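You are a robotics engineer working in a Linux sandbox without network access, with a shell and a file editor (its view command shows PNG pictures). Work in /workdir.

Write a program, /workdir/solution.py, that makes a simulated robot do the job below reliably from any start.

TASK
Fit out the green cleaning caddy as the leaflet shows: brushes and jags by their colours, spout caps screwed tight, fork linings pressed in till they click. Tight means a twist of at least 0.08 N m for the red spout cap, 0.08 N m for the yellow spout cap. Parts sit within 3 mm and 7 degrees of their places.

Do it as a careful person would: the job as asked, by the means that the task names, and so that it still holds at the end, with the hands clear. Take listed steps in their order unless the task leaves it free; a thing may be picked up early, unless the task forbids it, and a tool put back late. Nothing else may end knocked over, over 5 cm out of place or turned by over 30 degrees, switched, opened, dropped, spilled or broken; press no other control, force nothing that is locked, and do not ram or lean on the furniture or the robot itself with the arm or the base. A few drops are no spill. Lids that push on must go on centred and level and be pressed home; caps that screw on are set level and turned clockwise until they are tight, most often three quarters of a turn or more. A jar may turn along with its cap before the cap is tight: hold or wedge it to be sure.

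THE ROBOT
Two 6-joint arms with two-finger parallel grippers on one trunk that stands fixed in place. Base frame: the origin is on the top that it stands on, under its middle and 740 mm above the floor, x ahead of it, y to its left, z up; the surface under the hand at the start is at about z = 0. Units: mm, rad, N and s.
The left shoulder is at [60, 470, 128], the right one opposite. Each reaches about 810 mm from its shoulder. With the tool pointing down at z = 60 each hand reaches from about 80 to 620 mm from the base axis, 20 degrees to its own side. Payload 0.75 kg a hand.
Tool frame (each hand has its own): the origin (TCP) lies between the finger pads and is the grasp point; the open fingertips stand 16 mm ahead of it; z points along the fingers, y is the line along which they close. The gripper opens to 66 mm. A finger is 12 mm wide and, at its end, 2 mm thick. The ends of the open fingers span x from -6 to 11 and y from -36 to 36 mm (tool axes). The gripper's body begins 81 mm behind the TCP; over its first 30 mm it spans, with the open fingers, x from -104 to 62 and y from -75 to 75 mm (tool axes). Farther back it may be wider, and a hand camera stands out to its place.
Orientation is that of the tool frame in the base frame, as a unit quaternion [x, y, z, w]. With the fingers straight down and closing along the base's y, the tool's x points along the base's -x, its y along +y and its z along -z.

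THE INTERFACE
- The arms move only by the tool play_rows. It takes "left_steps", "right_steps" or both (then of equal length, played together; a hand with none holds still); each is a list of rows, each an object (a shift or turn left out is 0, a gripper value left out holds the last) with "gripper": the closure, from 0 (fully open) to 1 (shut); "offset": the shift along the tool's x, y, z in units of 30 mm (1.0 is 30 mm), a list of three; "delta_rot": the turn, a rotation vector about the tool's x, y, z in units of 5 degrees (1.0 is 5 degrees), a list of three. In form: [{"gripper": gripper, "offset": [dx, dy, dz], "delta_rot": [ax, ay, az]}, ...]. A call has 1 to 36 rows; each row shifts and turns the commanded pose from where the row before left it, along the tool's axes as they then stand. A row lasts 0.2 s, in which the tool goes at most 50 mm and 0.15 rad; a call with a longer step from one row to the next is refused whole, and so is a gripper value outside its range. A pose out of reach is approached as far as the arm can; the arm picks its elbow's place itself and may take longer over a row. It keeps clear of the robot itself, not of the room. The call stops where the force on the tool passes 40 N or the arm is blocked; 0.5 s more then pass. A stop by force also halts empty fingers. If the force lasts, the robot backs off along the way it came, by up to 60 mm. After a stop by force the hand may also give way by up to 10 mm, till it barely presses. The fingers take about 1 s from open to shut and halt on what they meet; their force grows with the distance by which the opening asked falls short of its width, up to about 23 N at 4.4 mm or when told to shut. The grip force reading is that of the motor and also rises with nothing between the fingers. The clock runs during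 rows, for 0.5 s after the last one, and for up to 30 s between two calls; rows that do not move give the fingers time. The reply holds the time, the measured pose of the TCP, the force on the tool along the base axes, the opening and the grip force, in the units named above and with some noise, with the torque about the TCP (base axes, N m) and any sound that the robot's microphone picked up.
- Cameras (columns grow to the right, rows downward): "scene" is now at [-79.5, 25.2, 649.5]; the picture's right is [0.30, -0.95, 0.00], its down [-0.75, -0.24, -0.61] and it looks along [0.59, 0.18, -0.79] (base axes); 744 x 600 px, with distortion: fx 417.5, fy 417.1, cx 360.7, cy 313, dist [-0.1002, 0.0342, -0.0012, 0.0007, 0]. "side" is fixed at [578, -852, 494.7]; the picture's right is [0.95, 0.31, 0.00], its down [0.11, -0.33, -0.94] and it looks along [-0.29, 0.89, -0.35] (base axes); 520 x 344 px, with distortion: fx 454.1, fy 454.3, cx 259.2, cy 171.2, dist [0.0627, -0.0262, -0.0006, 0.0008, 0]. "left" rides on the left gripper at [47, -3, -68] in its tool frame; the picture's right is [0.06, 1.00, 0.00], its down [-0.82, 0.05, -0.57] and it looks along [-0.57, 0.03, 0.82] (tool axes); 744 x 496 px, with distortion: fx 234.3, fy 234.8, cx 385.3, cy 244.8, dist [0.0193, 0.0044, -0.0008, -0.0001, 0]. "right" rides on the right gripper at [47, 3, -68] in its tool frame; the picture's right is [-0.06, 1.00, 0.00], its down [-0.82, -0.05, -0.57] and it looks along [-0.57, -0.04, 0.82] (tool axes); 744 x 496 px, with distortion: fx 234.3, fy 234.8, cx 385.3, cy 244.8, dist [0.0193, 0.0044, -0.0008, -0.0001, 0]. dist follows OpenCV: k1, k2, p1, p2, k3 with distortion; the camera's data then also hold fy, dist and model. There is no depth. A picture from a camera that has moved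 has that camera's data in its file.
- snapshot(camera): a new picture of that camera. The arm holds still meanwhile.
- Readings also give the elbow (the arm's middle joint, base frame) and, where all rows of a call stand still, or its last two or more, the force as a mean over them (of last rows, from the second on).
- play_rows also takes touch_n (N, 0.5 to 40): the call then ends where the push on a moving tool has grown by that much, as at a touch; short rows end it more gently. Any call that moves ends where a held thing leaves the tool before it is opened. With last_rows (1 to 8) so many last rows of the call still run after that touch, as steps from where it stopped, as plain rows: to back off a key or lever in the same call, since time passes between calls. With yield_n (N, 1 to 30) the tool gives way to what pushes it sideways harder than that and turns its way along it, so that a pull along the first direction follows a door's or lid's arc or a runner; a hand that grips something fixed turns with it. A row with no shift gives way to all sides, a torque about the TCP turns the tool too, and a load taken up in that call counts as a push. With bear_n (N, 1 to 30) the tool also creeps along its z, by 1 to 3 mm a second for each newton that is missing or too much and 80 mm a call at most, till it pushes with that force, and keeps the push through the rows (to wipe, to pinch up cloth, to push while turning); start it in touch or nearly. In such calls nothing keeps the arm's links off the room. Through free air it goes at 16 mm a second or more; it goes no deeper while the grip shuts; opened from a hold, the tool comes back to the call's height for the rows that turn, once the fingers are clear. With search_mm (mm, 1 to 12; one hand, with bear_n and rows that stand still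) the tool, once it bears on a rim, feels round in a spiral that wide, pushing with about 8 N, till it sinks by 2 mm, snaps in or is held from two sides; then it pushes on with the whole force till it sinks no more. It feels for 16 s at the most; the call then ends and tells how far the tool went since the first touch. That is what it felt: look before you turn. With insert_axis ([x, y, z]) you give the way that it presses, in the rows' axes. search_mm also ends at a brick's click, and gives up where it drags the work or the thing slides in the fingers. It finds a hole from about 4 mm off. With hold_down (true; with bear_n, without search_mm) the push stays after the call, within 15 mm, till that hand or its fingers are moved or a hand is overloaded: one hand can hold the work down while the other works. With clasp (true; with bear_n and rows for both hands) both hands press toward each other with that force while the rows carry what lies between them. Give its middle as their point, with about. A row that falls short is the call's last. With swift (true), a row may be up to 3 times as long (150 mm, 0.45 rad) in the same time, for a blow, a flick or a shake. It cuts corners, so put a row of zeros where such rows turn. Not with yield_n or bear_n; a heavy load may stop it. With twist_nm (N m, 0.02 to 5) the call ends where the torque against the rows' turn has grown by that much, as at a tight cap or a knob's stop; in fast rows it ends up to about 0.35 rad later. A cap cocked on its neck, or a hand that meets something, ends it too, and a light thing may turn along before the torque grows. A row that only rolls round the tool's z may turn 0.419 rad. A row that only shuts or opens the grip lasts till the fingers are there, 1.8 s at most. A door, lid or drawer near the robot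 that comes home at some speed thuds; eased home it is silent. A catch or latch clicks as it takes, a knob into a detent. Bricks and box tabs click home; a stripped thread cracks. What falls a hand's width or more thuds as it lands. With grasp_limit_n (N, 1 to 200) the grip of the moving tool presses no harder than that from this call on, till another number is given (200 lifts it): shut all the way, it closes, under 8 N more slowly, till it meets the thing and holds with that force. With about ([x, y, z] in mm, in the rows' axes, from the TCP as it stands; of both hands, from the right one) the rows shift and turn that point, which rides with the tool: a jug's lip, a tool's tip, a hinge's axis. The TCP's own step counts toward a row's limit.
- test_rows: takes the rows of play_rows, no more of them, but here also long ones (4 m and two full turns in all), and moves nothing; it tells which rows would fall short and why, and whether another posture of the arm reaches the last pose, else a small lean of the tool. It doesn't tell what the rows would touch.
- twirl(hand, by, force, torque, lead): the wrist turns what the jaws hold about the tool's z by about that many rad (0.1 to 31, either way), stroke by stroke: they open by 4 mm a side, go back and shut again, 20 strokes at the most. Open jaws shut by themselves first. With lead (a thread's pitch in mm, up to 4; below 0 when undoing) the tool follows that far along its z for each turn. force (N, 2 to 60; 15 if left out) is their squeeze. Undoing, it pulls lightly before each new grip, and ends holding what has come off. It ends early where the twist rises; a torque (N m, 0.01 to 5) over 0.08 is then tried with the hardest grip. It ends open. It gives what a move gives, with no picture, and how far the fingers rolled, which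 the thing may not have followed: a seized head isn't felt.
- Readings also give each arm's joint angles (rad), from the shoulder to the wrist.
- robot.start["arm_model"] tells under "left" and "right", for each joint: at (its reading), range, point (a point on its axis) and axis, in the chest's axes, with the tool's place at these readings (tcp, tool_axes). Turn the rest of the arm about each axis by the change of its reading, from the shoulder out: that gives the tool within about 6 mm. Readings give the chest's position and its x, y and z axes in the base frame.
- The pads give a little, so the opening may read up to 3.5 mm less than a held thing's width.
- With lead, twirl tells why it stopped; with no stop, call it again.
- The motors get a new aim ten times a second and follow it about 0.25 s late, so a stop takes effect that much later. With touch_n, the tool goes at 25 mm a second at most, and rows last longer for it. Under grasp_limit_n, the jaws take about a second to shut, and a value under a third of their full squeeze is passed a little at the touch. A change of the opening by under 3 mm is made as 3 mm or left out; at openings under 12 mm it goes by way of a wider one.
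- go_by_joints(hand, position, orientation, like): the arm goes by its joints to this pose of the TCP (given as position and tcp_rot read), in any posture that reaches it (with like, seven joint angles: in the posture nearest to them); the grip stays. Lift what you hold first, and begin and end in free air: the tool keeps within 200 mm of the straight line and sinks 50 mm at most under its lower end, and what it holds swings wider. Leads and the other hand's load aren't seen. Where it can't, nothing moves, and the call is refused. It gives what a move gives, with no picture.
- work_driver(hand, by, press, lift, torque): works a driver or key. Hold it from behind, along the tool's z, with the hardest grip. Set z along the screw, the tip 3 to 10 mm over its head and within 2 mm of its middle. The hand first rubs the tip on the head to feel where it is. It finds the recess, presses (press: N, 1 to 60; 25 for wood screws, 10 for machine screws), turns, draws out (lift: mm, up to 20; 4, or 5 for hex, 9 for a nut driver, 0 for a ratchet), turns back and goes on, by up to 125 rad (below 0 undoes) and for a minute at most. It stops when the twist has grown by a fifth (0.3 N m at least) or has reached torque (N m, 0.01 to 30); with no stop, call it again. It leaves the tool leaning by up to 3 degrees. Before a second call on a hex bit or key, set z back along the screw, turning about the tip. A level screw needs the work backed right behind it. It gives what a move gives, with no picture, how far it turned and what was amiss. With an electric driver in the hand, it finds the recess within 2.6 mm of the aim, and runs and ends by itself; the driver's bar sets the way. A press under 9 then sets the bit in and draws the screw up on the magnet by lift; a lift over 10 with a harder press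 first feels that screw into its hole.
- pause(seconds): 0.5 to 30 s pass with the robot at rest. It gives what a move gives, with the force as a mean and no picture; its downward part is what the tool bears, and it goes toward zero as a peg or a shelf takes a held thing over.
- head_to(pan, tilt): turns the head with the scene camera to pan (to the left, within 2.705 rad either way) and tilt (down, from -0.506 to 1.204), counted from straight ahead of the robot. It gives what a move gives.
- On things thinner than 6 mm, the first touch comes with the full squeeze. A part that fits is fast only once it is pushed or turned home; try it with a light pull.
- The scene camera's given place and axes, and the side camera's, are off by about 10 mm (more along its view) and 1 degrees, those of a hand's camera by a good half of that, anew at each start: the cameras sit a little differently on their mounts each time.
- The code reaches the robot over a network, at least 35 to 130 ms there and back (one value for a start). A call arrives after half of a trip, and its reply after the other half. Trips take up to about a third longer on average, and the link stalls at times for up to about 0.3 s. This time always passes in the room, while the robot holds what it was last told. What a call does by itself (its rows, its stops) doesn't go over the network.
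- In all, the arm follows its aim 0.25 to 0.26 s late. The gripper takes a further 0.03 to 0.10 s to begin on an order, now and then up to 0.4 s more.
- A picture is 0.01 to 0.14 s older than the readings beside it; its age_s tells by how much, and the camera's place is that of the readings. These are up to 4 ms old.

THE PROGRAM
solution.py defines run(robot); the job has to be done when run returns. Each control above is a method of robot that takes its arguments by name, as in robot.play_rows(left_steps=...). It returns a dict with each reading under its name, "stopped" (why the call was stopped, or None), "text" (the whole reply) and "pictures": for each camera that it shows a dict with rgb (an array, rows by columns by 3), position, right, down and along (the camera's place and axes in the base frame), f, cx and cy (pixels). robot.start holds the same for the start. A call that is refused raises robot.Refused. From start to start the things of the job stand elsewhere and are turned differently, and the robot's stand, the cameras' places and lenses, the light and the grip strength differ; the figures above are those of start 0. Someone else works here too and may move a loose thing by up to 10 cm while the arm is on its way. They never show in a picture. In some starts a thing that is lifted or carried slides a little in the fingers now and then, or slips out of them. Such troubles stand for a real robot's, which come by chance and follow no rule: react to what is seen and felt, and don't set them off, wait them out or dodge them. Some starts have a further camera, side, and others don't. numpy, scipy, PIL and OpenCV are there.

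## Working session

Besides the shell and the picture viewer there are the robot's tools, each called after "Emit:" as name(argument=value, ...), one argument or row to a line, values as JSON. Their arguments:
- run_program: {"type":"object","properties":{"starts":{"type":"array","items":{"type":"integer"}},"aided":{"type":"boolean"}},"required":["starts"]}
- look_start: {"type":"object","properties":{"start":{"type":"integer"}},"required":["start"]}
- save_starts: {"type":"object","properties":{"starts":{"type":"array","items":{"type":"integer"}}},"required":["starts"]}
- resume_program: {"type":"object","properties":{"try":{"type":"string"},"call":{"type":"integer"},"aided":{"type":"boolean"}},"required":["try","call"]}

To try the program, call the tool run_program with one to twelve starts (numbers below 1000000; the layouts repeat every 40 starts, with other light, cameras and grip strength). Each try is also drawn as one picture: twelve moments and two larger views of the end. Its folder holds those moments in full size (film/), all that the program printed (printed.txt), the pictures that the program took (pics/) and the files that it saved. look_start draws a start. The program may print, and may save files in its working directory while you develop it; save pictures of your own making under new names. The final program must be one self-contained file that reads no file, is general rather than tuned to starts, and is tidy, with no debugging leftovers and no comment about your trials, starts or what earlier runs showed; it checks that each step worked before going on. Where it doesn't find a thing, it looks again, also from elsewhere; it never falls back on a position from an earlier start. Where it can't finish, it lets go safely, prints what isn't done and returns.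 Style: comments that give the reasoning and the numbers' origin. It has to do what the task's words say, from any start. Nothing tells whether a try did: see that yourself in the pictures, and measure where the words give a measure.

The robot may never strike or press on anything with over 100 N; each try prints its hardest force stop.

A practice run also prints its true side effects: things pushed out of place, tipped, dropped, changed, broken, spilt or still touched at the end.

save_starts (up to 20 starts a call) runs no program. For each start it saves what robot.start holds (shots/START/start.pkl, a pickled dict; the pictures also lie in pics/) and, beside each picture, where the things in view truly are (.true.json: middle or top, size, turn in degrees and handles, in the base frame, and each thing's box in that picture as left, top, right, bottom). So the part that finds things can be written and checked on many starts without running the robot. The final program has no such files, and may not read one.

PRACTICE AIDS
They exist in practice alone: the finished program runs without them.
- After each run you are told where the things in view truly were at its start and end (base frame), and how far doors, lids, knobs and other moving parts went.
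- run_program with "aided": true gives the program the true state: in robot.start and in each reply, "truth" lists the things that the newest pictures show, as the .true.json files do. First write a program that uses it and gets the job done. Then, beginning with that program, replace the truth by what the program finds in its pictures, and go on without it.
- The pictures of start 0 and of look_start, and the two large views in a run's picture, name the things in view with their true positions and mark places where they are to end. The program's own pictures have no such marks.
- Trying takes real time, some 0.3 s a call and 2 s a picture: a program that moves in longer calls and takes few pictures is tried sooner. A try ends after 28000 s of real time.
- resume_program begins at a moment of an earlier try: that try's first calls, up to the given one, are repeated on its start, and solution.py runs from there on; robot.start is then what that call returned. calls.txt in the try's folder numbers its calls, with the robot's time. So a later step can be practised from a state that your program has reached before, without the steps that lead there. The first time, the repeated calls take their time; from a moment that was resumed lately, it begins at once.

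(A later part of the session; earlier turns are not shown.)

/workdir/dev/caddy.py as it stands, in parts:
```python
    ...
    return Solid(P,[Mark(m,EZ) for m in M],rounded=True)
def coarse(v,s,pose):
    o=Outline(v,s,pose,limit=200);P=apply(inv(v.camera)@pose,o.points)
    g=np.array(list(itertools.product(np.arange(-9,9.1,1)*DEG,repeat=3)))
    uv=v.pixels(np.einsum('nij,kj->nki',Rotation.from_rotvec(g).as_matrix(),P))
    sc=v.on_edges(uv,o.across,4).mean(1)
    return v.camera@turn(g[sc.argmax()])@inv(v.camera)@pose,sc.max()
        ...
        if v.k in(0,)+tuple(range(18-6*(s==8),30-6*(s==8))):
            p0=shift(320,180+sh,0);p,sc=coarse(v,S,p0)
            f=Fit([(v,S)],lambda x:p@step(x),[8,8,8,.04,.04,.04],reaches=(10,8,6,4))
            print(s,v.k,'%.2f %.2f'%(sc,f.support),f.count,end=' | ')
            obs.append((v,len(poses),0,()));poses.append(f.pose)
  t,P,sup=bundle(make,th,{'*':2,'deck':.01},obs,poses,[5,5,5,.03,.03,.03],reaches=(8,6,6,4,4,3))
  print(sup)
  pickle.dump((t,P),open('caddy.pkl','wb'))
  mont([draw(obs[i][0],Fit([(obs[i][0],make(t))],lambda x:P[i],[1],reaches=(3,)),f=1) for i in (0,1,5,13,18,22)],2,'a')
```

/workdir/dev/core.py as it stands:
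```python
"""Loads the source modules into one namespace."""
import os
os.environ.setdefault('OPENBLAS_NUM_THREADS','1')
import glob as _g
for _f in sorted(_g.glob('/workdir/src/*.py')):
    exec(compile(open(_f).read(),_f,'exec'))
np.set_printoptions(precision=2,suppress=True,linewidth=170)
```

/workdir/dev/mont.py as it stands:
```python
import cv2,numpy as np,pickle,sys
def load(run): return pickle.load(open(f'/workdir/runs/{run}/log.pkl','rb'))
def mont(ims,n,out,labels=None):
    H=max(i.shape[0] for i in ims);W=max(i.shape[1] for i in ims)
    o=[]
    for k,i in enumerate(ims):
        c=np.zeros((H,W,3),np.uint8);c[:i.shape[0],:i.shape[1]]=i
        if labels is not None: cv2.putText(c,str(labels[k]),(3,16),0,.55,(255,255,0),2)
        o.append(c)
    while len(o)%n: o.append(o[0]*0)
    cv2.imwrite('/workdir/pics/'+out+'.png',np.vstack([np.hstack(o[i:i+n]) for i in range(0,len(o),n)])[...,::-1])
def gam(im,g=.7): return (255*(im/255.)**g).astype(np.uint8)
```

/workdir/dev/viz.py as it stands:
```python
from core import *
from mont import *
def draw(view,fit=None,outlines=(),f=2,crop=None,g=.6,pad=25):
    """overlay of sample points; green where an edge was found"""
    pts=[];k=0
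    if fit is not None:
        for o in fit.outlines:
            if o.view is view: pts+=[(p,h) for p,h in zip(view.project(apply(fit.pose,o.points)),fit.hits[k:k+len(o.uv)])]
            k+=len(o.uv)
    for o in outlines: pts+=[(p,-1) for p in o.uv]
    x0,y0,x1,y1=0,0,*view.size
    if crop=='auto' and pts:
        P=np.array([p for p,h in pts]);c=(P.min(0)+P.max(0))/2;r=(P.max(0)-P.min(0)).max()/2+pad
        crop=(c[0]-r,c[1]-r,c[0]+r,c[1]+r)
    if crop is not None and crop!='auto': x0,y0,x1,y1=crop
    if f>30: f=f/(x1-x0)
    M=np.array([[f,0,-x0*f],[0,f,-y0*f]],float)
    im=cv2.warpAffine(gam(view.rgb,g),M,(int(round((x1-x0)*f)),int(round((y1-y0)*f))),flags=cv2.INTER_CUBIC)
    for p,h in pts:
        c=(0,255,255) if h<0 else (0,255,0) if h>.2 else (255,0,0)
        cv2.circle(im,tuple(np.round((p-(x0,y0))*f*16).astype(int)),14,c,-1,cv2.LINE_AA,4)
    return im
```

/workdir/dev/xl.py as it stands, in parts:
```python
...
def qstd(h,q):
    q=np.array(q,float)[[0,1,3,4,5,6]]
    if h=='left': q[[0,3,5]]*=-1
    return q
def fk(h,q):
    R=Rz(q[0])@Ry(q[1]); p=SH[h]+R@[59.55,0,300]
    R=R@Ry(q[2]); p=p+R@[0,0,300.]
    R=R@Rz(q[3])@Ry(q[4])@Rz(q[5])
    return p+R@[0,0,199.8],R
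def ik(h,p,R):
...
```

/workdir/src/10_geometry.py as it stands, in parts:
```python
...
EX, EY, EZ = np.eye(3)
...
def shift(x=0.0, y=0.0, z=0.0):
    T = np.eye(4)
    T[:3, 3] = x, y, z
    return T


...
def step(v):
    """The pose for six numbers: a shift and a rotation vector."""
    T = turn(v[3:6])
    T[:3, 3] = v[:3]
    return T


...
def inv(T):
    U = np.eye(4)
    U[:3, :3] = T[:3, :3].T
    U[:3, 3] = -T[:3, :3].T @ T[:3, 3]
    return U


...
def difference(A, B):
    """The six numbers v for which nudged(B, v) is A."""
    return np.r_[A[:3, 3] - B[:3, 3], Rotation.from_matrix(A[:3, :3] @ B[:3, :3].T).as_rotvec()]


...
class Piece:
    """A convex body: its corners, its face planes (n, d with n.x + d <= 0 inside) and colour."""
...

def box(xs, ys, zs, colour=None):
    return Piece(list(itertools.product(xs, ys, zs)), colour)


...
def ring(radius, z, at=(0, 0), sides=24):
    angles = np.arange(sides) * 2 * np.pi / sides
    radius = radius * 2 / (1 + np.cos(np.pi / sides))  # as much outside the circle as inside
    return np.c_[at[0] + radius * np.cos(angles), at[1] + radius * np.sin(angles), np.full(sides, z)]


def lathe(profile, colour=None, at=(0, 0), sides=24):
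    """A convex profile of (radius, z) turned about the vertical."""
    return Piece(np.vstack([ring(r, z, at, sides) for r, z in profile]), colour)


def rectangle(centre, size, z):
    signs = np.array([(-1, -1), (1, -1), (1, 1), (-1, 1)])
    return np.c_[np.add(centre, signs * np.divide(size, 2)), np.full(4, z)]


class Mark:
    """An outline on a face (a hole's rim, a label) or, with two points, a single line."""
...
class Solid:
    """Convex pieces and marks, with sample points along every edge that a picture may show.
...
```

View /workdir/pics/a.png

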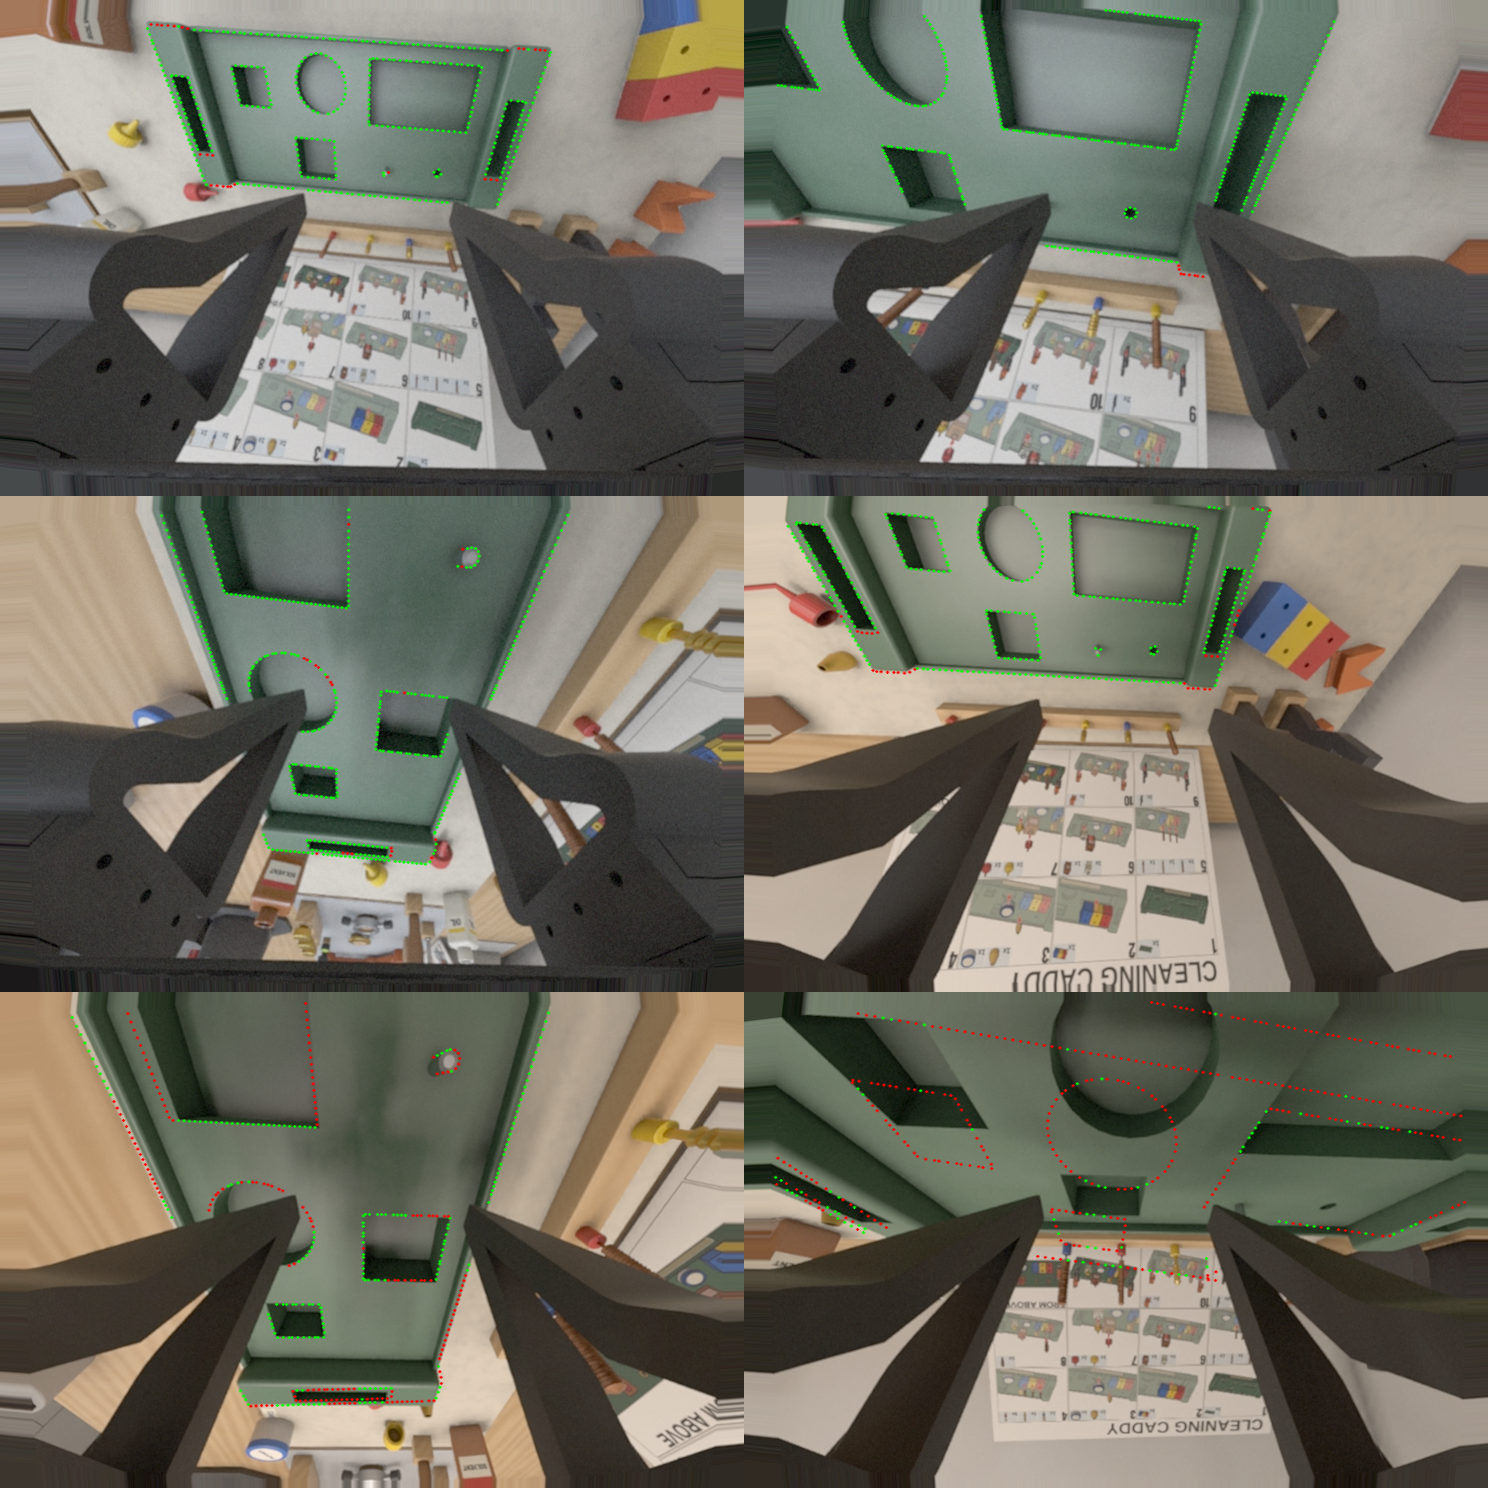

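```bash
cd /workdir; python3 - <<'E'
s=open('src/10_geometry.py').read()
s=s.replace('''def box(xs, ys, zs, colour=None):
    return Piece(list(itertools.product(xs, ys, zs)), colour)
''','''def box(xs, ys, zs, colour=None, bevel=0.0):
    corners = np.array(list(itertools.product(xs, ys, zs)), float)
    if bevel:
        inward = np.sign(corners.mean(0) - corners) * bevel
        corners = np.vstack([corners + inward * keep for keep in 1 - np.eye(3)])
    return Piece(corners, colour)
''')
open('src/10_geometry.py','w').write(s)
s=open('dev/caddy.py').read()
a=s.index('th=dict');b=s.index('def coarse')
s=s[:a]+'''th=dict(bx=-33.3,by=74.8,bw=57.01,bl=106,tx=-37.3,ty=-28,tr=25.5,ox=-31.3,oy=-101.8,ow=35.1,sx=36.5,sy=-40,sw=45.1,hx=40.4,hy=104.8,hr=4.4,px=40.5,py=45,pr=2.6,ph=62.4,kx=1,ky=161.6,kw=16.8,kl=71.1,ez=62.2,W=74,Wy=177,ey=145.2,rz=49,rw=4,deck=42,c=1.6,c2=.8,Wr=73.5)
def make(t,key=None):
    D=t['deck']
    P=[box((-t['Wr']+.5,t['Wr']-.5),(-150,150),(12,D))]+[box((-t['W'],t['W']),(s*t['ey'],s*t['Wy']),(12,t['ez']),bevel=t['c']) for s in(1,-1)]+[box((s*t['Wr'],s*(t['Wr']-t['rw'])),(-150,150),(12,t['rz']),bevel=t['c2']) for s in(1,-1)]
    P.append(lathe([(t['pr'],D),(t['pr'],t['ph'])],at=(t['px'],t['py']),sides=12))
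    M=[rectangle((t['bx'],t['by']),(t['bw'],t['bl']),D),rectangle((t['ox'],t['oy']),(t['ow'],)*2,D),rectangle((t['sx'],t['sy']),(t['sw'],)*2,D),ring(t['tr'],D,(t['tx'],t['ty']),48),ring(t['hr'],D,(t['hx'],t['hy']),16)]
    M+=[rectangle((t['kx'],s*t['ky']),(t['kl'],t['kw']),t['ez']) for s in(1,-1)]
    return Solid(P,[Mark(m,EZ) for m in M],rounded=True)
'''+s[b:]
s=s.replace('''p0=shift(320,180+sh,0);p,sc=coarse(v,S,p0)
            f=Fit([(v,S)],lambda x:p@step(x),[8,8,8,.04,.04,.04],reaches=(10,8,6,4))''','''fs=[]
            for d in((0,0,0),(8,0,0),(-8,0,0),(0,8,0),(0,-8,0),(0,0,8),(0,0,-8)):
                p0=shift(*d)@shift(320,180+sh,0);p,sc=coarse(v,S,p0)
                fs.append(Fit([(v,S)],lambda x:p@step(x),[8,8,8,.04,.04,.04],reaches=(12,10,8,6,4)))
                if fs[-1].support>.7: break
            f=max(fs,key=lambda f:f.support)''').replace("pickle.dump((t,P),","pickle.dump((t,P,[(o[0].s,o[0].k,o[0].tool,o[0].mount,o[0].r) for o in obs],sup),")
open('dev/caddy.py','w').write(s)
E
cd dev; time python3 caddy.py; cat > kin0.py <<'E'
from viz import *
import xl
t,P,O,sup=pickle.load(open('caddy.pkl','rb'))
for p,(s,k,tool,m,r),su in zip(P,O,sup):
    true=shift(320,180+50*(s==8),0)@inv(p)@tool
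    print(s,k,'%.2f'%su,tool[:3,3].round(),xl.qstd('left',r['left_joint angles']),difference(true,tool)*[1,1,1,57.3,57.3,57.3])
E
python3 kin0.py
```

```text
0 0 0.94 0.88 400 | 0 18 0.82 0.95 380 | 0 19 0.80 0.96 400 | 0 20 0.71 0.97 390 | 0 21 0.77 0.90 361 | 0 22 0.74 0.87 369 | 0 23 0.74 0.86 380 | 0 24 0.75 0.92 373 | 0 25 0.74 0.88 389 | 0 26 0.71 0.57 400 | 0 27 0.78 0.63 379 | 0 28 0.92 0.89 400 | 0 29 0.74 0.88 386 | 4 0 0.73 0.87 400 | 4 18 0.63 0.88 354 | 4 19 0.56 0.90 366 | 4 20 0.65 0.93 367 | 4 21 0.73 0.88 355 | 4 22 0.72 0.87 373 | 4 23 0.65 0.81 385 | 4 24 0.66 0.53 361 | 4 25 0.71 0.46 392 | 4 26 0.41 0.46 374 | 4 27 0.69 0.71 359 | 4 28 0.77 0.72 400 | 4 29 0.80 0.87 391 | 8 0 0.72 0.93 400 | 8 12 0.69 0.79 344 | 8 13 0.60 0.70 343 | 8 14 0.68 0.96 349 | 8 15 0.67 0.88 340 | 8 16 0.75 0.87 371 | 8 17 0.84 0.87 377 | 8 18 0.79 0.82 339 | 8 19 0.73 0.56 387 | 8 20 0.47 0.48 365 | 8 21 0.70 0.80 358 | 8 22 0.83 0.92 400 | 8 23 0.74 0.90 390 | rms 0.29 support [0.49 0.91 0.96 1.  ]
bx=-33.68(0.10) by=75.49(0.23) bw=57.58(0.18) bl=106.85(0.33) tx=-37.68(0.12) ty=-28.11(0.09) tr=25.73(0.08) ox=-31.63(0.10) oy=-102.57(0.32) ow=35.30(0.11) sx=36.72(0.12) sy=-40.15(0.13) sw=45.42(0.14) hx=40.74(0.13) hy=105.74(0.33) hr=4.40(0.03) px=40.77(0.13) py=45.41(0.15) pr=2.70(0.03) ph=62.93(0.14) kx=-1.52(0.03) ky=162.95(0.51) kw=16.91(0.06) kl=71.20(0.23) ez=62.25(0.07) W=76.65(0.24) Wy=179.78(0.56) ey=146.27(0.46) rz=49.37(0.04) rw=0.57(0.05) deck=42.00(0.01) c=2.70(0.06) c2=0.60(0.04) Wr=73.60(0.23)
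[0.98 0.98 0.99 0.99 0.96 0.92 0.94 0.97 0.93 0.84 0.66 0.99 0.96 0.96 0.94 0.99 1.   0.96 0.94 0.9  0.57 0.56 0.49 0.93 0.82 0.96 0.97 0.97 0.99 0.98 0.96
 0.94 0.92 0.94 0.83 0.58 0.89 0.98 0.97]
0 0 0.98 [329. 251. 242.] [-0.69 -0.04  1.57  0.    1.61 -0.69] [  2.33 -14.83   4.06  -4.84   1.56  -0.06]
0 18 0.98 [331. 299. 111.] [-0.56 -0.04  2.03  0.01  1.16 -0.57] [  4.52 -14.54   2.65  -4.66   1.06   2.  ]
0 19 0.99 [330. 203. 109.] [-0.78  0.14  1.8   0.01  1.2  -0.79] [  3.57 -14.29   3.19  -4.51   2.     1.81]
0 20 0.99 [330. 103. 109.] [-0.94  0.38  1.45  0.01  1.32 -0.94] [  3.41 -13.82   3.82  -4.24   2.72   1.32]
0 21 0.96 [333. 100.  94.] [-0.94  0.4   1.47  0.01  1.27  0.11] [  2.94 -12.7    3.74  -4.23   2.66   1.55]
0 22 0.92 [332. 180.  85.] [-0.82  0.23  1.76  0.01  1.17  0.74] [  2.99 -12.44   3.42  -4.34   2.06   2.09]
0 23 0.94 [332. 258.  87.] [-0.67  0.07  1.98  0.01  1.11  1.42] [  3.9  -12.11   2.36  -4.44   1.58   2.25]
0 24 0.97 [293. 260.  88.] [-0.73 -0.03  2.09  0.01  1.09 -1.78] [  4.1  -14.43   2.77  -4.29   1.61   2.4 ]
0 25 0.93 [289. 163.  90.] [-0.93  0.17  1.82  0.01  1.15 -2.51] [  3.94 -13.66   3.33  -4.02   2.51   2.1 ]
0 26 0.84 [292. 161.  86.] [-1.17  0.09  2.05  0.64  0.9  -1.55] [-0.04 -6.36 -3.27 -2.57  3.83  2.09]
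0 27 0.66 [289. 262.  92.] [-0.91  0.16  1.9   0.27  1.43 -0.99] [ -3.92 -16.64  -7.88  -0.5   -1.07   2.3 ]
0 28 0.99 [330. 262. 170.] [-0.56  0.15  1.62 -0.17  1.67 -0.55] [  5.97 -15.45   4.51  -5.36   1.28   1.4 ]
0 29 0.96 [333. 161. 168.] [-0.65  0.15  1.65 -0.44  1.33 -0.02] [  8.84 -13.36  10.65  -4.98   1.17   1.94]
4 0 0.96 [326. 251. 243.] [-0.69 -0.05  1.58  0.    1.61 -0.69] [12.3  -7.2   1.25  3.34 -1.    1.38]
4 18 0.94 [334. 301. 109.] [-0.56 -0.04  2.02  0.    1.16 -0.56] [10.92 -6.53  0.13  3.12 -0.31 -0.07]
4 19 0.99 [332. 202. 107.] [-0.78  0.15  1.8   0.    1.2  -0.78] [12.04 -7.5   0.05  2.97 -1.14  0.1 ]
4 20 1.00 [333. 104. 107.] [-0.93  0.38  1.45  0.    1.32 -0.93] [12.3  -8.7  -0.17  2.88 -1.59  0.43]
4 21 0.96 [333. 101.  92.] [-0.94  0.4   1.47  0.01  1.27  0.1 ] [11.51 -7.73  0.05  2.8  -1.73  0.39]
4 22 0.94 [332. 179.  84.] [-0.83  0.23  1.76  0.01  1.17  0.74] [11.12 -6.48  0.13  2.96 -1.26  0.06]
4 23 0.90 [333. 258.  88.] [-0.66  0.07  1.97  0.    1.12  1.43] [11.24 -4.76 -0.01  3.14 -0.6  -0.13]
4 24 0.57 [293. 262.  88.] [-0.73 -0.03  2.09  0.    1.09 -1.77] [ 9.39 -5.48  5.88 -0.51 -2.51 -1.  ]
4 25 0.56 [289. 164.  89.] [-0.93  0.18  1.82  0.01  1.15 -2.5 ] [14.5  -4.36  2.01 -0.13 -0.27 -0.51]
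4 26 0.49 [293. 163.  86.] [-1.17  0.09  2.05  0.63  0.91 -1.55] [ 12.14 -10.98   4.93  -1.04  -3.25  -2.25]
4 27 0.93 [291. 265.  92.] [-0.9   0.16  1.91  0.27  1.43 -0.99] [15.25 -8.09  3.94  2.74 -2.41 -0.21]
4 28 0.82 [331. 262. 171.] [-0.56  0.15  1.61 -0.18  1.68 -0.55] [ 1.76 -7.29  4.69  4.29 -4.38  0.35]
4 29 0.96 [334. 162. 168.] [-0.65  0.14  1.65 -0.44  1.32 -0.03] [ 8.3  -7.13 -3.67  3.61  0.04 -0.1 ]
8 0 0.97 [330. 301. 242.] [-0.56 -0.13  1.68  0.    1.6  -0.56] [  9.01 -13.78   0.87   0.33  -1.42   3.3 ]
8 12 0.97 [331. 350. 113.] [-0.42 -0.13  2.11 -0.    1.15 -0.42] [  8.98 -12.42   0.26   0.39  -1.34   2.92]
8 13 0.99 [328. 251. 107.] [-0.69  0.04  1.94 -0.    1.17 -0.69] [  8.59 -14.11  -0.21   0.11  -1.48   2.94]
8 14 0.98 [330. 152. 110.] [-0.87  0.26  1.63 -0.    1.26 -0.87] [  7.93 -15.68  -1.08  -0.01  -1.52   3.02]
8 15 0.96 [331. 151.  94.] [-0.87  0.27  1.66  0.    1.2   0.18] [  7.43 -15.03  -1.29  -0.07  -1.64   3.02]
8 16 0.94 [330. 229.  85.] [-0.73  0.13  1.9   0.01  1.13  0.83] [  7.96 -13.36  -0.49   0.17  -1.7    2.94]
8 17 0.92 [330. 308.  87.] [-0.54 -0.02  2.09 -0.    1.09  1.55] [  8.34 -11.61  -0.24   0.39  -1.56   2.92]
8 18 0.94 [291. 311.  88.] [-0.61 -0.13  2.2  -0.    1.08 -1.64] [  9.27 -13.15  -0.08   0.13  -1.55   2.84]
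8 19 0.83 [290. 212.  90.] [-0.84  0.06  1.97  0.    1.11 -2.41] [  8.85 -14.28  -0.61  -0.32  -2.06   3.01]
8 20 0.58 [292. 213.  87.] [-1.1  -0.04  2.22  0.65  0.84 -1.52] [  5.01 -16.41   1.71  -4.85   0.07  -1.23]
8 21 0.89 [289. 311.  90.] [-0.82  0.05  2.05  0.3   1.36 -0.93] [  7.25 -14.22  -0.6   -0.41  -3.84   2.16]
8 22 0.98 [330. 312. 170.] [-0.44  0.07  1.72 -0.15  1.67 -0.43] [  8.7  -12.52  -1.49   1.6   -1.44   3.13]
8 23 0.97 [331. 213. 168.] [-0.54  0.05  1.77 -0.44  1.35  0.09] [  7.95 -13.15  -1.29   1.33  -0.24   3.28]
real	0m35.652s
user	0m35.288s
sys	0m0.336s
```

```bash
cd /workdir/dev; python3 - <<'E'
s=open('caddy.py').read()
a=s.index('th=dict');b=s.index('def coarse')
s=s[:a]+'''th=dict(bx=-32,by=75,bw=57.01,bl=106,tx=-36,ty=-28,tr=25.5,ox=-30,oy=-102,ow=35.01,sx=38,sy=-40,sw=45.01,hx=42,hy=105,hr=4.4,px=42,py=45,pr=2.6,ph=62.4,kx=0,ky=162,kw=16.8,kl=70.7,ez=62.1,W=75.1,Wf=75.1,Wy=178,ey=145.2,rz=49,deck=42,c=2,c2=.8,Wr=74.7,Wrf=74.7)
def make(t,key=None):
    D=t['deck']
    P=[box((-72,72),(-150,150),(12,D))]+[box((-t['Wf'],t['W']),(s*t['ey'],s*t['Wy']),(12,t['ez']),bevel=t['c']) for s in(1,-1)]+[box((w,w-np.sign(w)*4),(-150,150),(12,t['rz']),bevel=t['c2']) for w in(t['Wr'],-t['Wrf'])]
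    P.append(lathe([(t['pr'],D),(t['pr'],t['ph'])],at=(t['px'],t['py']),sides=12))
    M=[rectangle((t['bx'],t['by']),(t['bw'],t['bl']),D),rectangle((t['ox'],t['oy']),(t['ow'],)*2,D),rectangle((t['sx'],t['sy']),(t['sw'],)*2,D),ring(t['tr'],D,(t['tx'],t['ty']),48),ring(t['hr'],D,(t['hx'],t['hy']),16)]
    M+=[rectangle((t['kx'],s*t['ky']),(t['kl'],t['kw']),t['ez']) for s in(1,-1)]
    return Solid(P,[Mark(m,EZ) for m in M],rounded=True)
'''+s[b:]
s=s.replace("shift(320,180+sh,0)","shift(330,170+sh,0)").replace("fs[-1].support>.7","fs[-1].support>.85").replace("{'*':2,'deck':.01}","{'*':1,'deck':.001,'by':.001,'oy':.001,'bx':.001}").replace("print(s,v.k,","0 and print(s,v.k,")
open('caddy.py','w').write(s)
E
python3 caddy.py; cat > kin0.py <<'E'
from viz import *
import xl
from scipy.optimize import least_squares
t,P,O,sup=pickle.load(open('caddy.pkl','rb'))
def FK(q):
    p,R=xl.fk('left',q);T=shift(*p);T[:3,:3]=R;return T
D=[]
for p,(s,k,tool,m,r),su in zip(P,O,sup):
    if su>.88:
        pp,R=tool[:3,3],tool[:3,:3]; q=xl.ik('left',pp,R)
        D.append(((0,4,8).index(s),k,q,inv(p)@tool,50*(s==8)))
def res(x):
    r=[]
    for i,k,q,T,sh in D:
        r.append(difference(shift(330+x[18],170+sh+x[19],x[20])@T@step(x[21:27]),FK(q+x[6*i:6*i+6]))*[1,1,1,200,200,200])
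    return np.ravel(r)
x=least_squares(lambda x:np.r_[res(x),x[21:24]*.3,x[24:27]*50],np.zeros(27));print(np.degrees(x.x[:18]).reshape(3,6),x.x[18:24],np.degrees(x.x[24:]))
for d,r in zip(D,res(x.x).reshape(-1,6)): print(d[0],d[1],d[2],r*[1,1,1,.286,.286,.286])
E
python3 kin0.py
```

```text
rms 0.40 support [0.19 0.53 0.85 1.  ]
bx=-32.00(0.00) by=75.00(0.00) bw=57.31(0.02) bl=106.18(0.03) tx=-36.02(0.02) ty=-28.00(0.02) tr=25.57(0.01) ox=-30.11(0.02) oy=-102.00(0.00) ow=34.99(0.03) sx=38.04(0.02) sy=-39.98(0.02) sw=45.04(0.03) hx=41.96(0.04) hy=105.07(0.04) hr=4.36(0.02) px=42.01(0.04) py=45.24(0.04) pr=2.63(0.03) ph=63.03(0.12) kx=-0.20(0.03) ky=161.91(0.04) kw=16.70(0.03) kl=70.50(0.07) ez=62.19(0.04) W=74.34(0.07) Wf=74.62(0.03) Wy=178.13(0.05) ey=145.36(0.06) rz=48.67(0.05) deck=42.00(0.00) c=2.35(0.06) c2=-0.70(0.02) Wr=73.90(0.04) Wrf=74.17(0.02)
[0.98 1.   0.72 1.   0.98 0.94 0.89 1.   0.96 0.37 0.89 0.99 0.98 0.99 0.43 0.51 0.52 0.61 0.54 0.9  0.47 0.94 0.19 1.   0.99 0.98 0.7  0.57 0.48 0.55 0.38
 0.83 0.92 0.59 0.41 0.28 0.98 0.54 0.85]
[[ 1.38 -0.77  0.95 -4.94 -1.78  1.4 ]
 [-0.99  1.55 -1.61  3.08  1.52 -2.22]
 [-1.24  0.43 -0.06  0.93 -1.24 -4.59]] [-18.83  17.11  -1.19  -0.18   1.15  -0.02] [-0.03 -0.02 -0.  ]
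0 0 [-0.69 -0.04  1.57  0.    1.61 -0.69] [-0.67  0.95  0.43  0.04 -0.3   0.09]
0 18 [-0.57 -0.04  2.03  0.01  1.16 -0.57] [ 0.24  0.56  0.02 -0.05  0.01 -0.03]
0 20 [-0.94  0.38  1.45  0.01  1.32 -0.94] [-0.69 -0.28 -0.4   0.12 -0.24  0.01]
0 21 [-0.94  0.4   1.47  0.01  1.27  0.11] [-0.29 -0.18 -0.35 -0.04  0.12  0.02]
0 22 [-0.82  0.23  1.76  0.01  1.17  0.74] [-0.1  -0.3   0.23 -0.05 -0.03  0.05]
0 23 [-0.67  0.07  1.97  0.01  1.11  1.42] [ 0.22 -0.05 -0.23 -0.02  0.26 -0.04]
0 24 [-0.74 -0.03  2.09  0.01  1.09 -1.79] [-0.03 -0.23  0.56 -0.02  0.07 -0.01]
0 25 [-0.93  0.17  1.82  0.01  1.15 -2.51] [-0.49 -0.91  0.3  -0.02 -0.02  0.04]
0 27 [-0.91  0.16  1.9   0.27  1.43 -0.99] [ 0.05 -0.61  0.11 -0.24  0.07 -0.02]
0 28 [-0.56  0.15  1.62 -0.17  1.67 -0.55] [ 0.42  1.28 -0.77  0.01  0.06 -0.01]
0 29 [-0.64  0.15  1.65 -0.44  1.32 -0.02] [ 0.45  0.88 -0.39 -0.1   0.14 -0.11]
1 0 [-0.69 -0.05  1.58  0.01  1.61 -0.69] [-0.32 -0.9  -0.99  0.1  -0.11 -0.02]
1 23 [-0.66  0.07  1.97  0.    1.12  1.43] [-0.39  0.01 -0.29  0.02  0.07 -0.  ]
1 25 [-0.93  0.18  1.82  0.01  1.16 -2.5 ] [ 1.43  1.09  0.53 -0.06  0.18  0.03]
1 27 [-0.9   0.16  1.91  0.28  1.43 -0.99] [ 0.96  1.12  0.75 -0.11  0.02 -0.16]
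1 28 [-0.55  0.15  1.61 -0.17  1.68 -0.55] [-0.7  -1.55  0.32  0.06 -0.02 -0.01]
1 29 [-0.64  0.14  1.65 -0.44  1.32 -0.03] [ 0.09 -0.7   0.15  0.1  -0.    0.12]
2 17 [-0.54 -0.02  2.09 -0.    1.09  1.56] [ 0.08 -0.12  0.03  0.12 -0.34  0.02]
2 21 [-0.81  0.05  2.05  0.3   1.36 -0.92] [-0.27 -0.06 -0.01  0.09  0.25  0.09]
```

```bash
cd /workdir; ls; ls dev src runs; wc -l src/*.py dev/*.py; cat src/10_geometry.py
```

```text
dev
pics
runs
shots
solution.py
src
start0
dev:
__pycache__
bundle.py
caddy.pkl
caddy.py
core.py
fing.pkl
fing2.py
fing3.py
fingers.py
kin0.py
mont.py
viz.py
xl.py

runs:
002_start1
004_start0
005_start0
005_start4
005_start8

src:
10_geometry.py
30_pictures.py
  225 src/10_geometry.py
  179 src/30_pictures.py
   40 dev/bundle.py
   49 dev/caddy.py
    7 dev/core.py
   22 dev/fing2.py
   38 dev/fing3.py
   26 dev/fingers.py
   18 dev/kin0.py
   12 dev/mont.py
   22 dev/viz.py
   63 dev/xl.py
  701 total
import functools
import itertools

import cv2
import numpy as np
from scipy.spatial import ConvexHull
from scipy.spatial.transform import Rotation

cv2.setNumThreads(1)


# ======================================================================================
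# Poses (4 x 4 matrices, mm and rad) and solids made of convex pieces
# ======================================================================================

EX, EY, EZ = np.eye(3)
DEG = np.pi / 180


def unit(v):
    v = np.asarray(v, float)
    return v / np.maximum(np.linalg.norm(v, axis=-1, keepdims=True), 1e-12)


def shift(x=0.0, y=0.0, z=0.0):
    T = np.eye(4)
    T[:3, 3] = x, y, z
    return T


def turn(rotvec):
    T = np.eye(4)
    T[:3, :3] = cv2.Rodrigues(np.asarray(rotvec, float))[0]
    return T


def rot_x(angle):
    return turn(EX * angle)


def rot_y(angle):
    return turn(EY * angle)


def rot_z(angle):
    return turn(EZ * angle)


def step(v):
    """The pose for six numbers: a shift and a rotation vector."""
    T = turn(v[3:6])
    T[:3, 3] = v[:3]
    return T


def unstep(T):
    return np.r_[T[:3, 3], Rotation.from_matrix(T[:3, :3]).as_rotvec()]


def inv(T):
    U = np.eye(4)
    U[:3, :3] = T[:3, :3].T
    U[:3, 3] = -T[:3, :3].T @ T[:3, 3]
    return U


def apply(T, points):
    return np.asarray(points) @ T[:3, :3].T + T[:3, 3]


def nudged(T, v):
    """T shifted and turned about its own origin, both along the outer frame's axes."""
    U = turn(v[3:6]) @ T
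    U[:3, 3] = T[:3, 3] + v[:3]
    return U


def difference(A, B):
    """The six numbers v for which nudged(B, v) is A."""
    return np.r_[A[:3, 3] - B[:3, 3], Rotation.from_matrix(A[:3, :3] @ B[:3, :3].T).as_rotvec()]


def apart(A, B):
    """Distance and angle between two poses."""
    v = difference(A, B)
    return np.linalg.norm(v[:3]), np.linalg.norm(v[3:])


def angle_between(a, b):
    return np.arccos(np.clip(unit(a) @ unit(b), -1, 1))


def swing(a, b):
    """The smallest rotation vector that turns direction a into direction b."""
    return unit(np.cross(a, b)) * angle_between(a, b)


class Piece:
    """A convex body: its corners, its face planes (n, d with n.x + d <= 0 inside) and colour."""

    def __init__(self, corners, colour=None):
        self.corners = np.asarray(corners, float)
        self.colour = colour
        self.hull = ConvexHull(self.corners)
        _, first = np.unique(np.round(self.hull.equations, 4) + 0.0, axis=0, return_index=True)
        self.planes = self.hull.equations[first]
        self.centre = (self.corners.min(0) + self.corners.max(0)) / 2
        self.radius = np.linalg.norm(self.corners - self.centre, axis=1).max()

    def distance(self, points):
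        """Signed distance; near an outer edge it errs on the short, safe side."""
        return (points @ self.planes[:, :3].T + self.planes[:, 3]).max(-1)

    def hides(self, eye, points, margin):
        """Which sight lines from the eye to the points pass through the piece, grown by margin."""
        near = self.planes[:, :3] @ eye + self.planes[:, 3] - margin
        far = points @ self.planes[:, :3].T + self.planes[:, 3] - margin
        with np.errstate(divide="ignore", invalid="ignore"):
            crossing = near / (near - far)
        enter = np.where(near > 0, np.where(far < 0, crossing, 2.0), 0.0).max(1)
        leave = np.where((near <= 0) & (far > 0), crossing, 1.0).min(1)
        return enter < leave

    def edges(self):
        """Each edge as its two ends and the normals of the two faces that meet in it."""
        normals = self.hull.equations[:, :3]
        for i, neighbours in enumerate(self.hull.neighbors):
            for k, j in enumerate(neighbours):
                if j > i and normals[i] @ normals[j] < 0.9999:
                    a, b = self.corners[np.delete(self.hull.simplices[i], k)]
                    yield a, b, normals[i], normals[j]


def box(xs, ys, zs, colour=None, bevel=0.0):
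    corners = np.array(list(itertools.product(xs, ys, zs)), float)
    if bevel:
        inward = np.sign(corners.mean(0) - corners) * bevel
        corners = np.vstack([corners + inward * keep for keep in 1 - np.eye(3)])
    return Piece(corners, colour)


def prism(outline, ys, colour=None):
    """A convex outline in x and z, drawn out along y."""
    return Piece([(x, y, z) for x, z in outline for y in ys], colour)


def ring(radius, z, at=(0, 0), sides=24):
    angles = np.arange(sides) * 2 * np.pi / sides
    radius = radius * 2 / (1 + np.cos(np.pi / sides))  # as much outside the circle as inside
    return np.c_[at[0] + radius * np.cos(angles), at[1] + radius * np.sin(angles), np.full(sides, z)]


def lathe(profile, colour=None, at=(0, 0), sides=24):
    """A convex profile of (radius, z) turned about the vertical."""
    return Piece(np.vstack([ring(r, z, at, sides) for r, z in profile]), colour)


def rectangle(centre, size, z):
    signs = np.array([(-1, -1), (1, -1), (1, 1), (-1, 1)])
    return np.c_[np.add(centre, signs * np.divide(size, 2)), np.full(4, z)]


class Mark:
    """An outline on a face (a hole's rim, a label) or, with two points, a single line."""

    def __init__(self, points, normal, colour=None):
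        self.points, self.normal, self.colour = np.asarray(points, float), unit(normal), colour

    def edges(self):
        count = len(self.points)
        for i in range(count if count > 2 else 1):
            yield self.points[i], self.points[(i + 1) % count], self.normal, self.normal


class Solid:
    """Convex pieces and marks, with sample points along every edge that a picture may show.

    An edge shows where it is the outline as seen from the camera. If it is sharp it shows
    between two visible faces too, unless `rounded` says that the real edges are eased.
    """

    def __init__(self, pieces, marks=(), spacing=2.0, rounded=False):
        self.pieces, self.marks = list(pieces), list(marks)
        self.corners = np.vstack([piece.corners for piece in self.pieces])
        self.centre = (self.corners.min(0) + self.corners.max(0)) / 2
        self.radius = np.linalg.norm(self.corners - self.centre, axis=1).max()
        rows = []
        for owner in self.pieces + self.marks:
            is_mark = isinstance(owner, Mark)
            for a, b, n1, n2 in owner.edges():
                length = np.linalg.norm(b - a)
                count = max(1, round(length / spacing))
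                sharp = is_mark or (n1 @ n2 < 0.6 and not rounded)
                rows += [(*(a + (b - a) * (k + 0.5) / count), *((b - a) / length), *n1, *n2,
                          length / count, sharp, is_mark) for k in range(count)]
        rows = np.array(rows)
        # A seam where one piece lies against another is no edge of the whole.
        buried = np.zeros(len(rows), bool)
        for face, other in ((6, 9), (9, 6)):
            n, m = rows[:, face:face + 3], rows[:, other:other + 3]
            inward = -unit(m - n * (m * n).sum(1, keepdims=True))
            buried |= self.distance(rows[:, :3] + 0.2 * n + 0.05 * inward) < 0
        rows = rows[~buried | (rows[:, 14] > 0)]
        self.points, self.tangents, self.face1, self.face2 = np.split(rows[:, :12], 4, axis=1)
        self.lengths, self.sharp = rows[:, 12], rows[:, 13] > 0

    def distance(self, points):
        return np.min([piece.distance(points) for piece in self.pieces], axis=0)

    def hides(self, eye, points, margin):
        hidden = np.zeros(len(points), bool)
        rays = unit(points - eye)
        for piece in self.pieces:
            to_centre = piece.centre - eye
            close = to_centre @ to_centre - (rays @ to_centre) ** 2 < (piece.radius + abs(margin)) ** 2
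            if close.any():
                hidden[close] |= piece.hides(eye, points[close], margin)
        return hidden

    def seen_from(self, eye):
        """Indices of the edge samples that show from an eye given in the solid's frame."""
        rays = unit(eye - self.points)
        a, b = (rays * self.face1).sum(1), (rays * self.face2).sum(1)
        shown = np.flatnonzero((a * b < 0) | (self.sharp & (np.minimum(a, b) > 0.12)))
        return shown[~self.hides(eye, self.points[shown], -0.3)]
```

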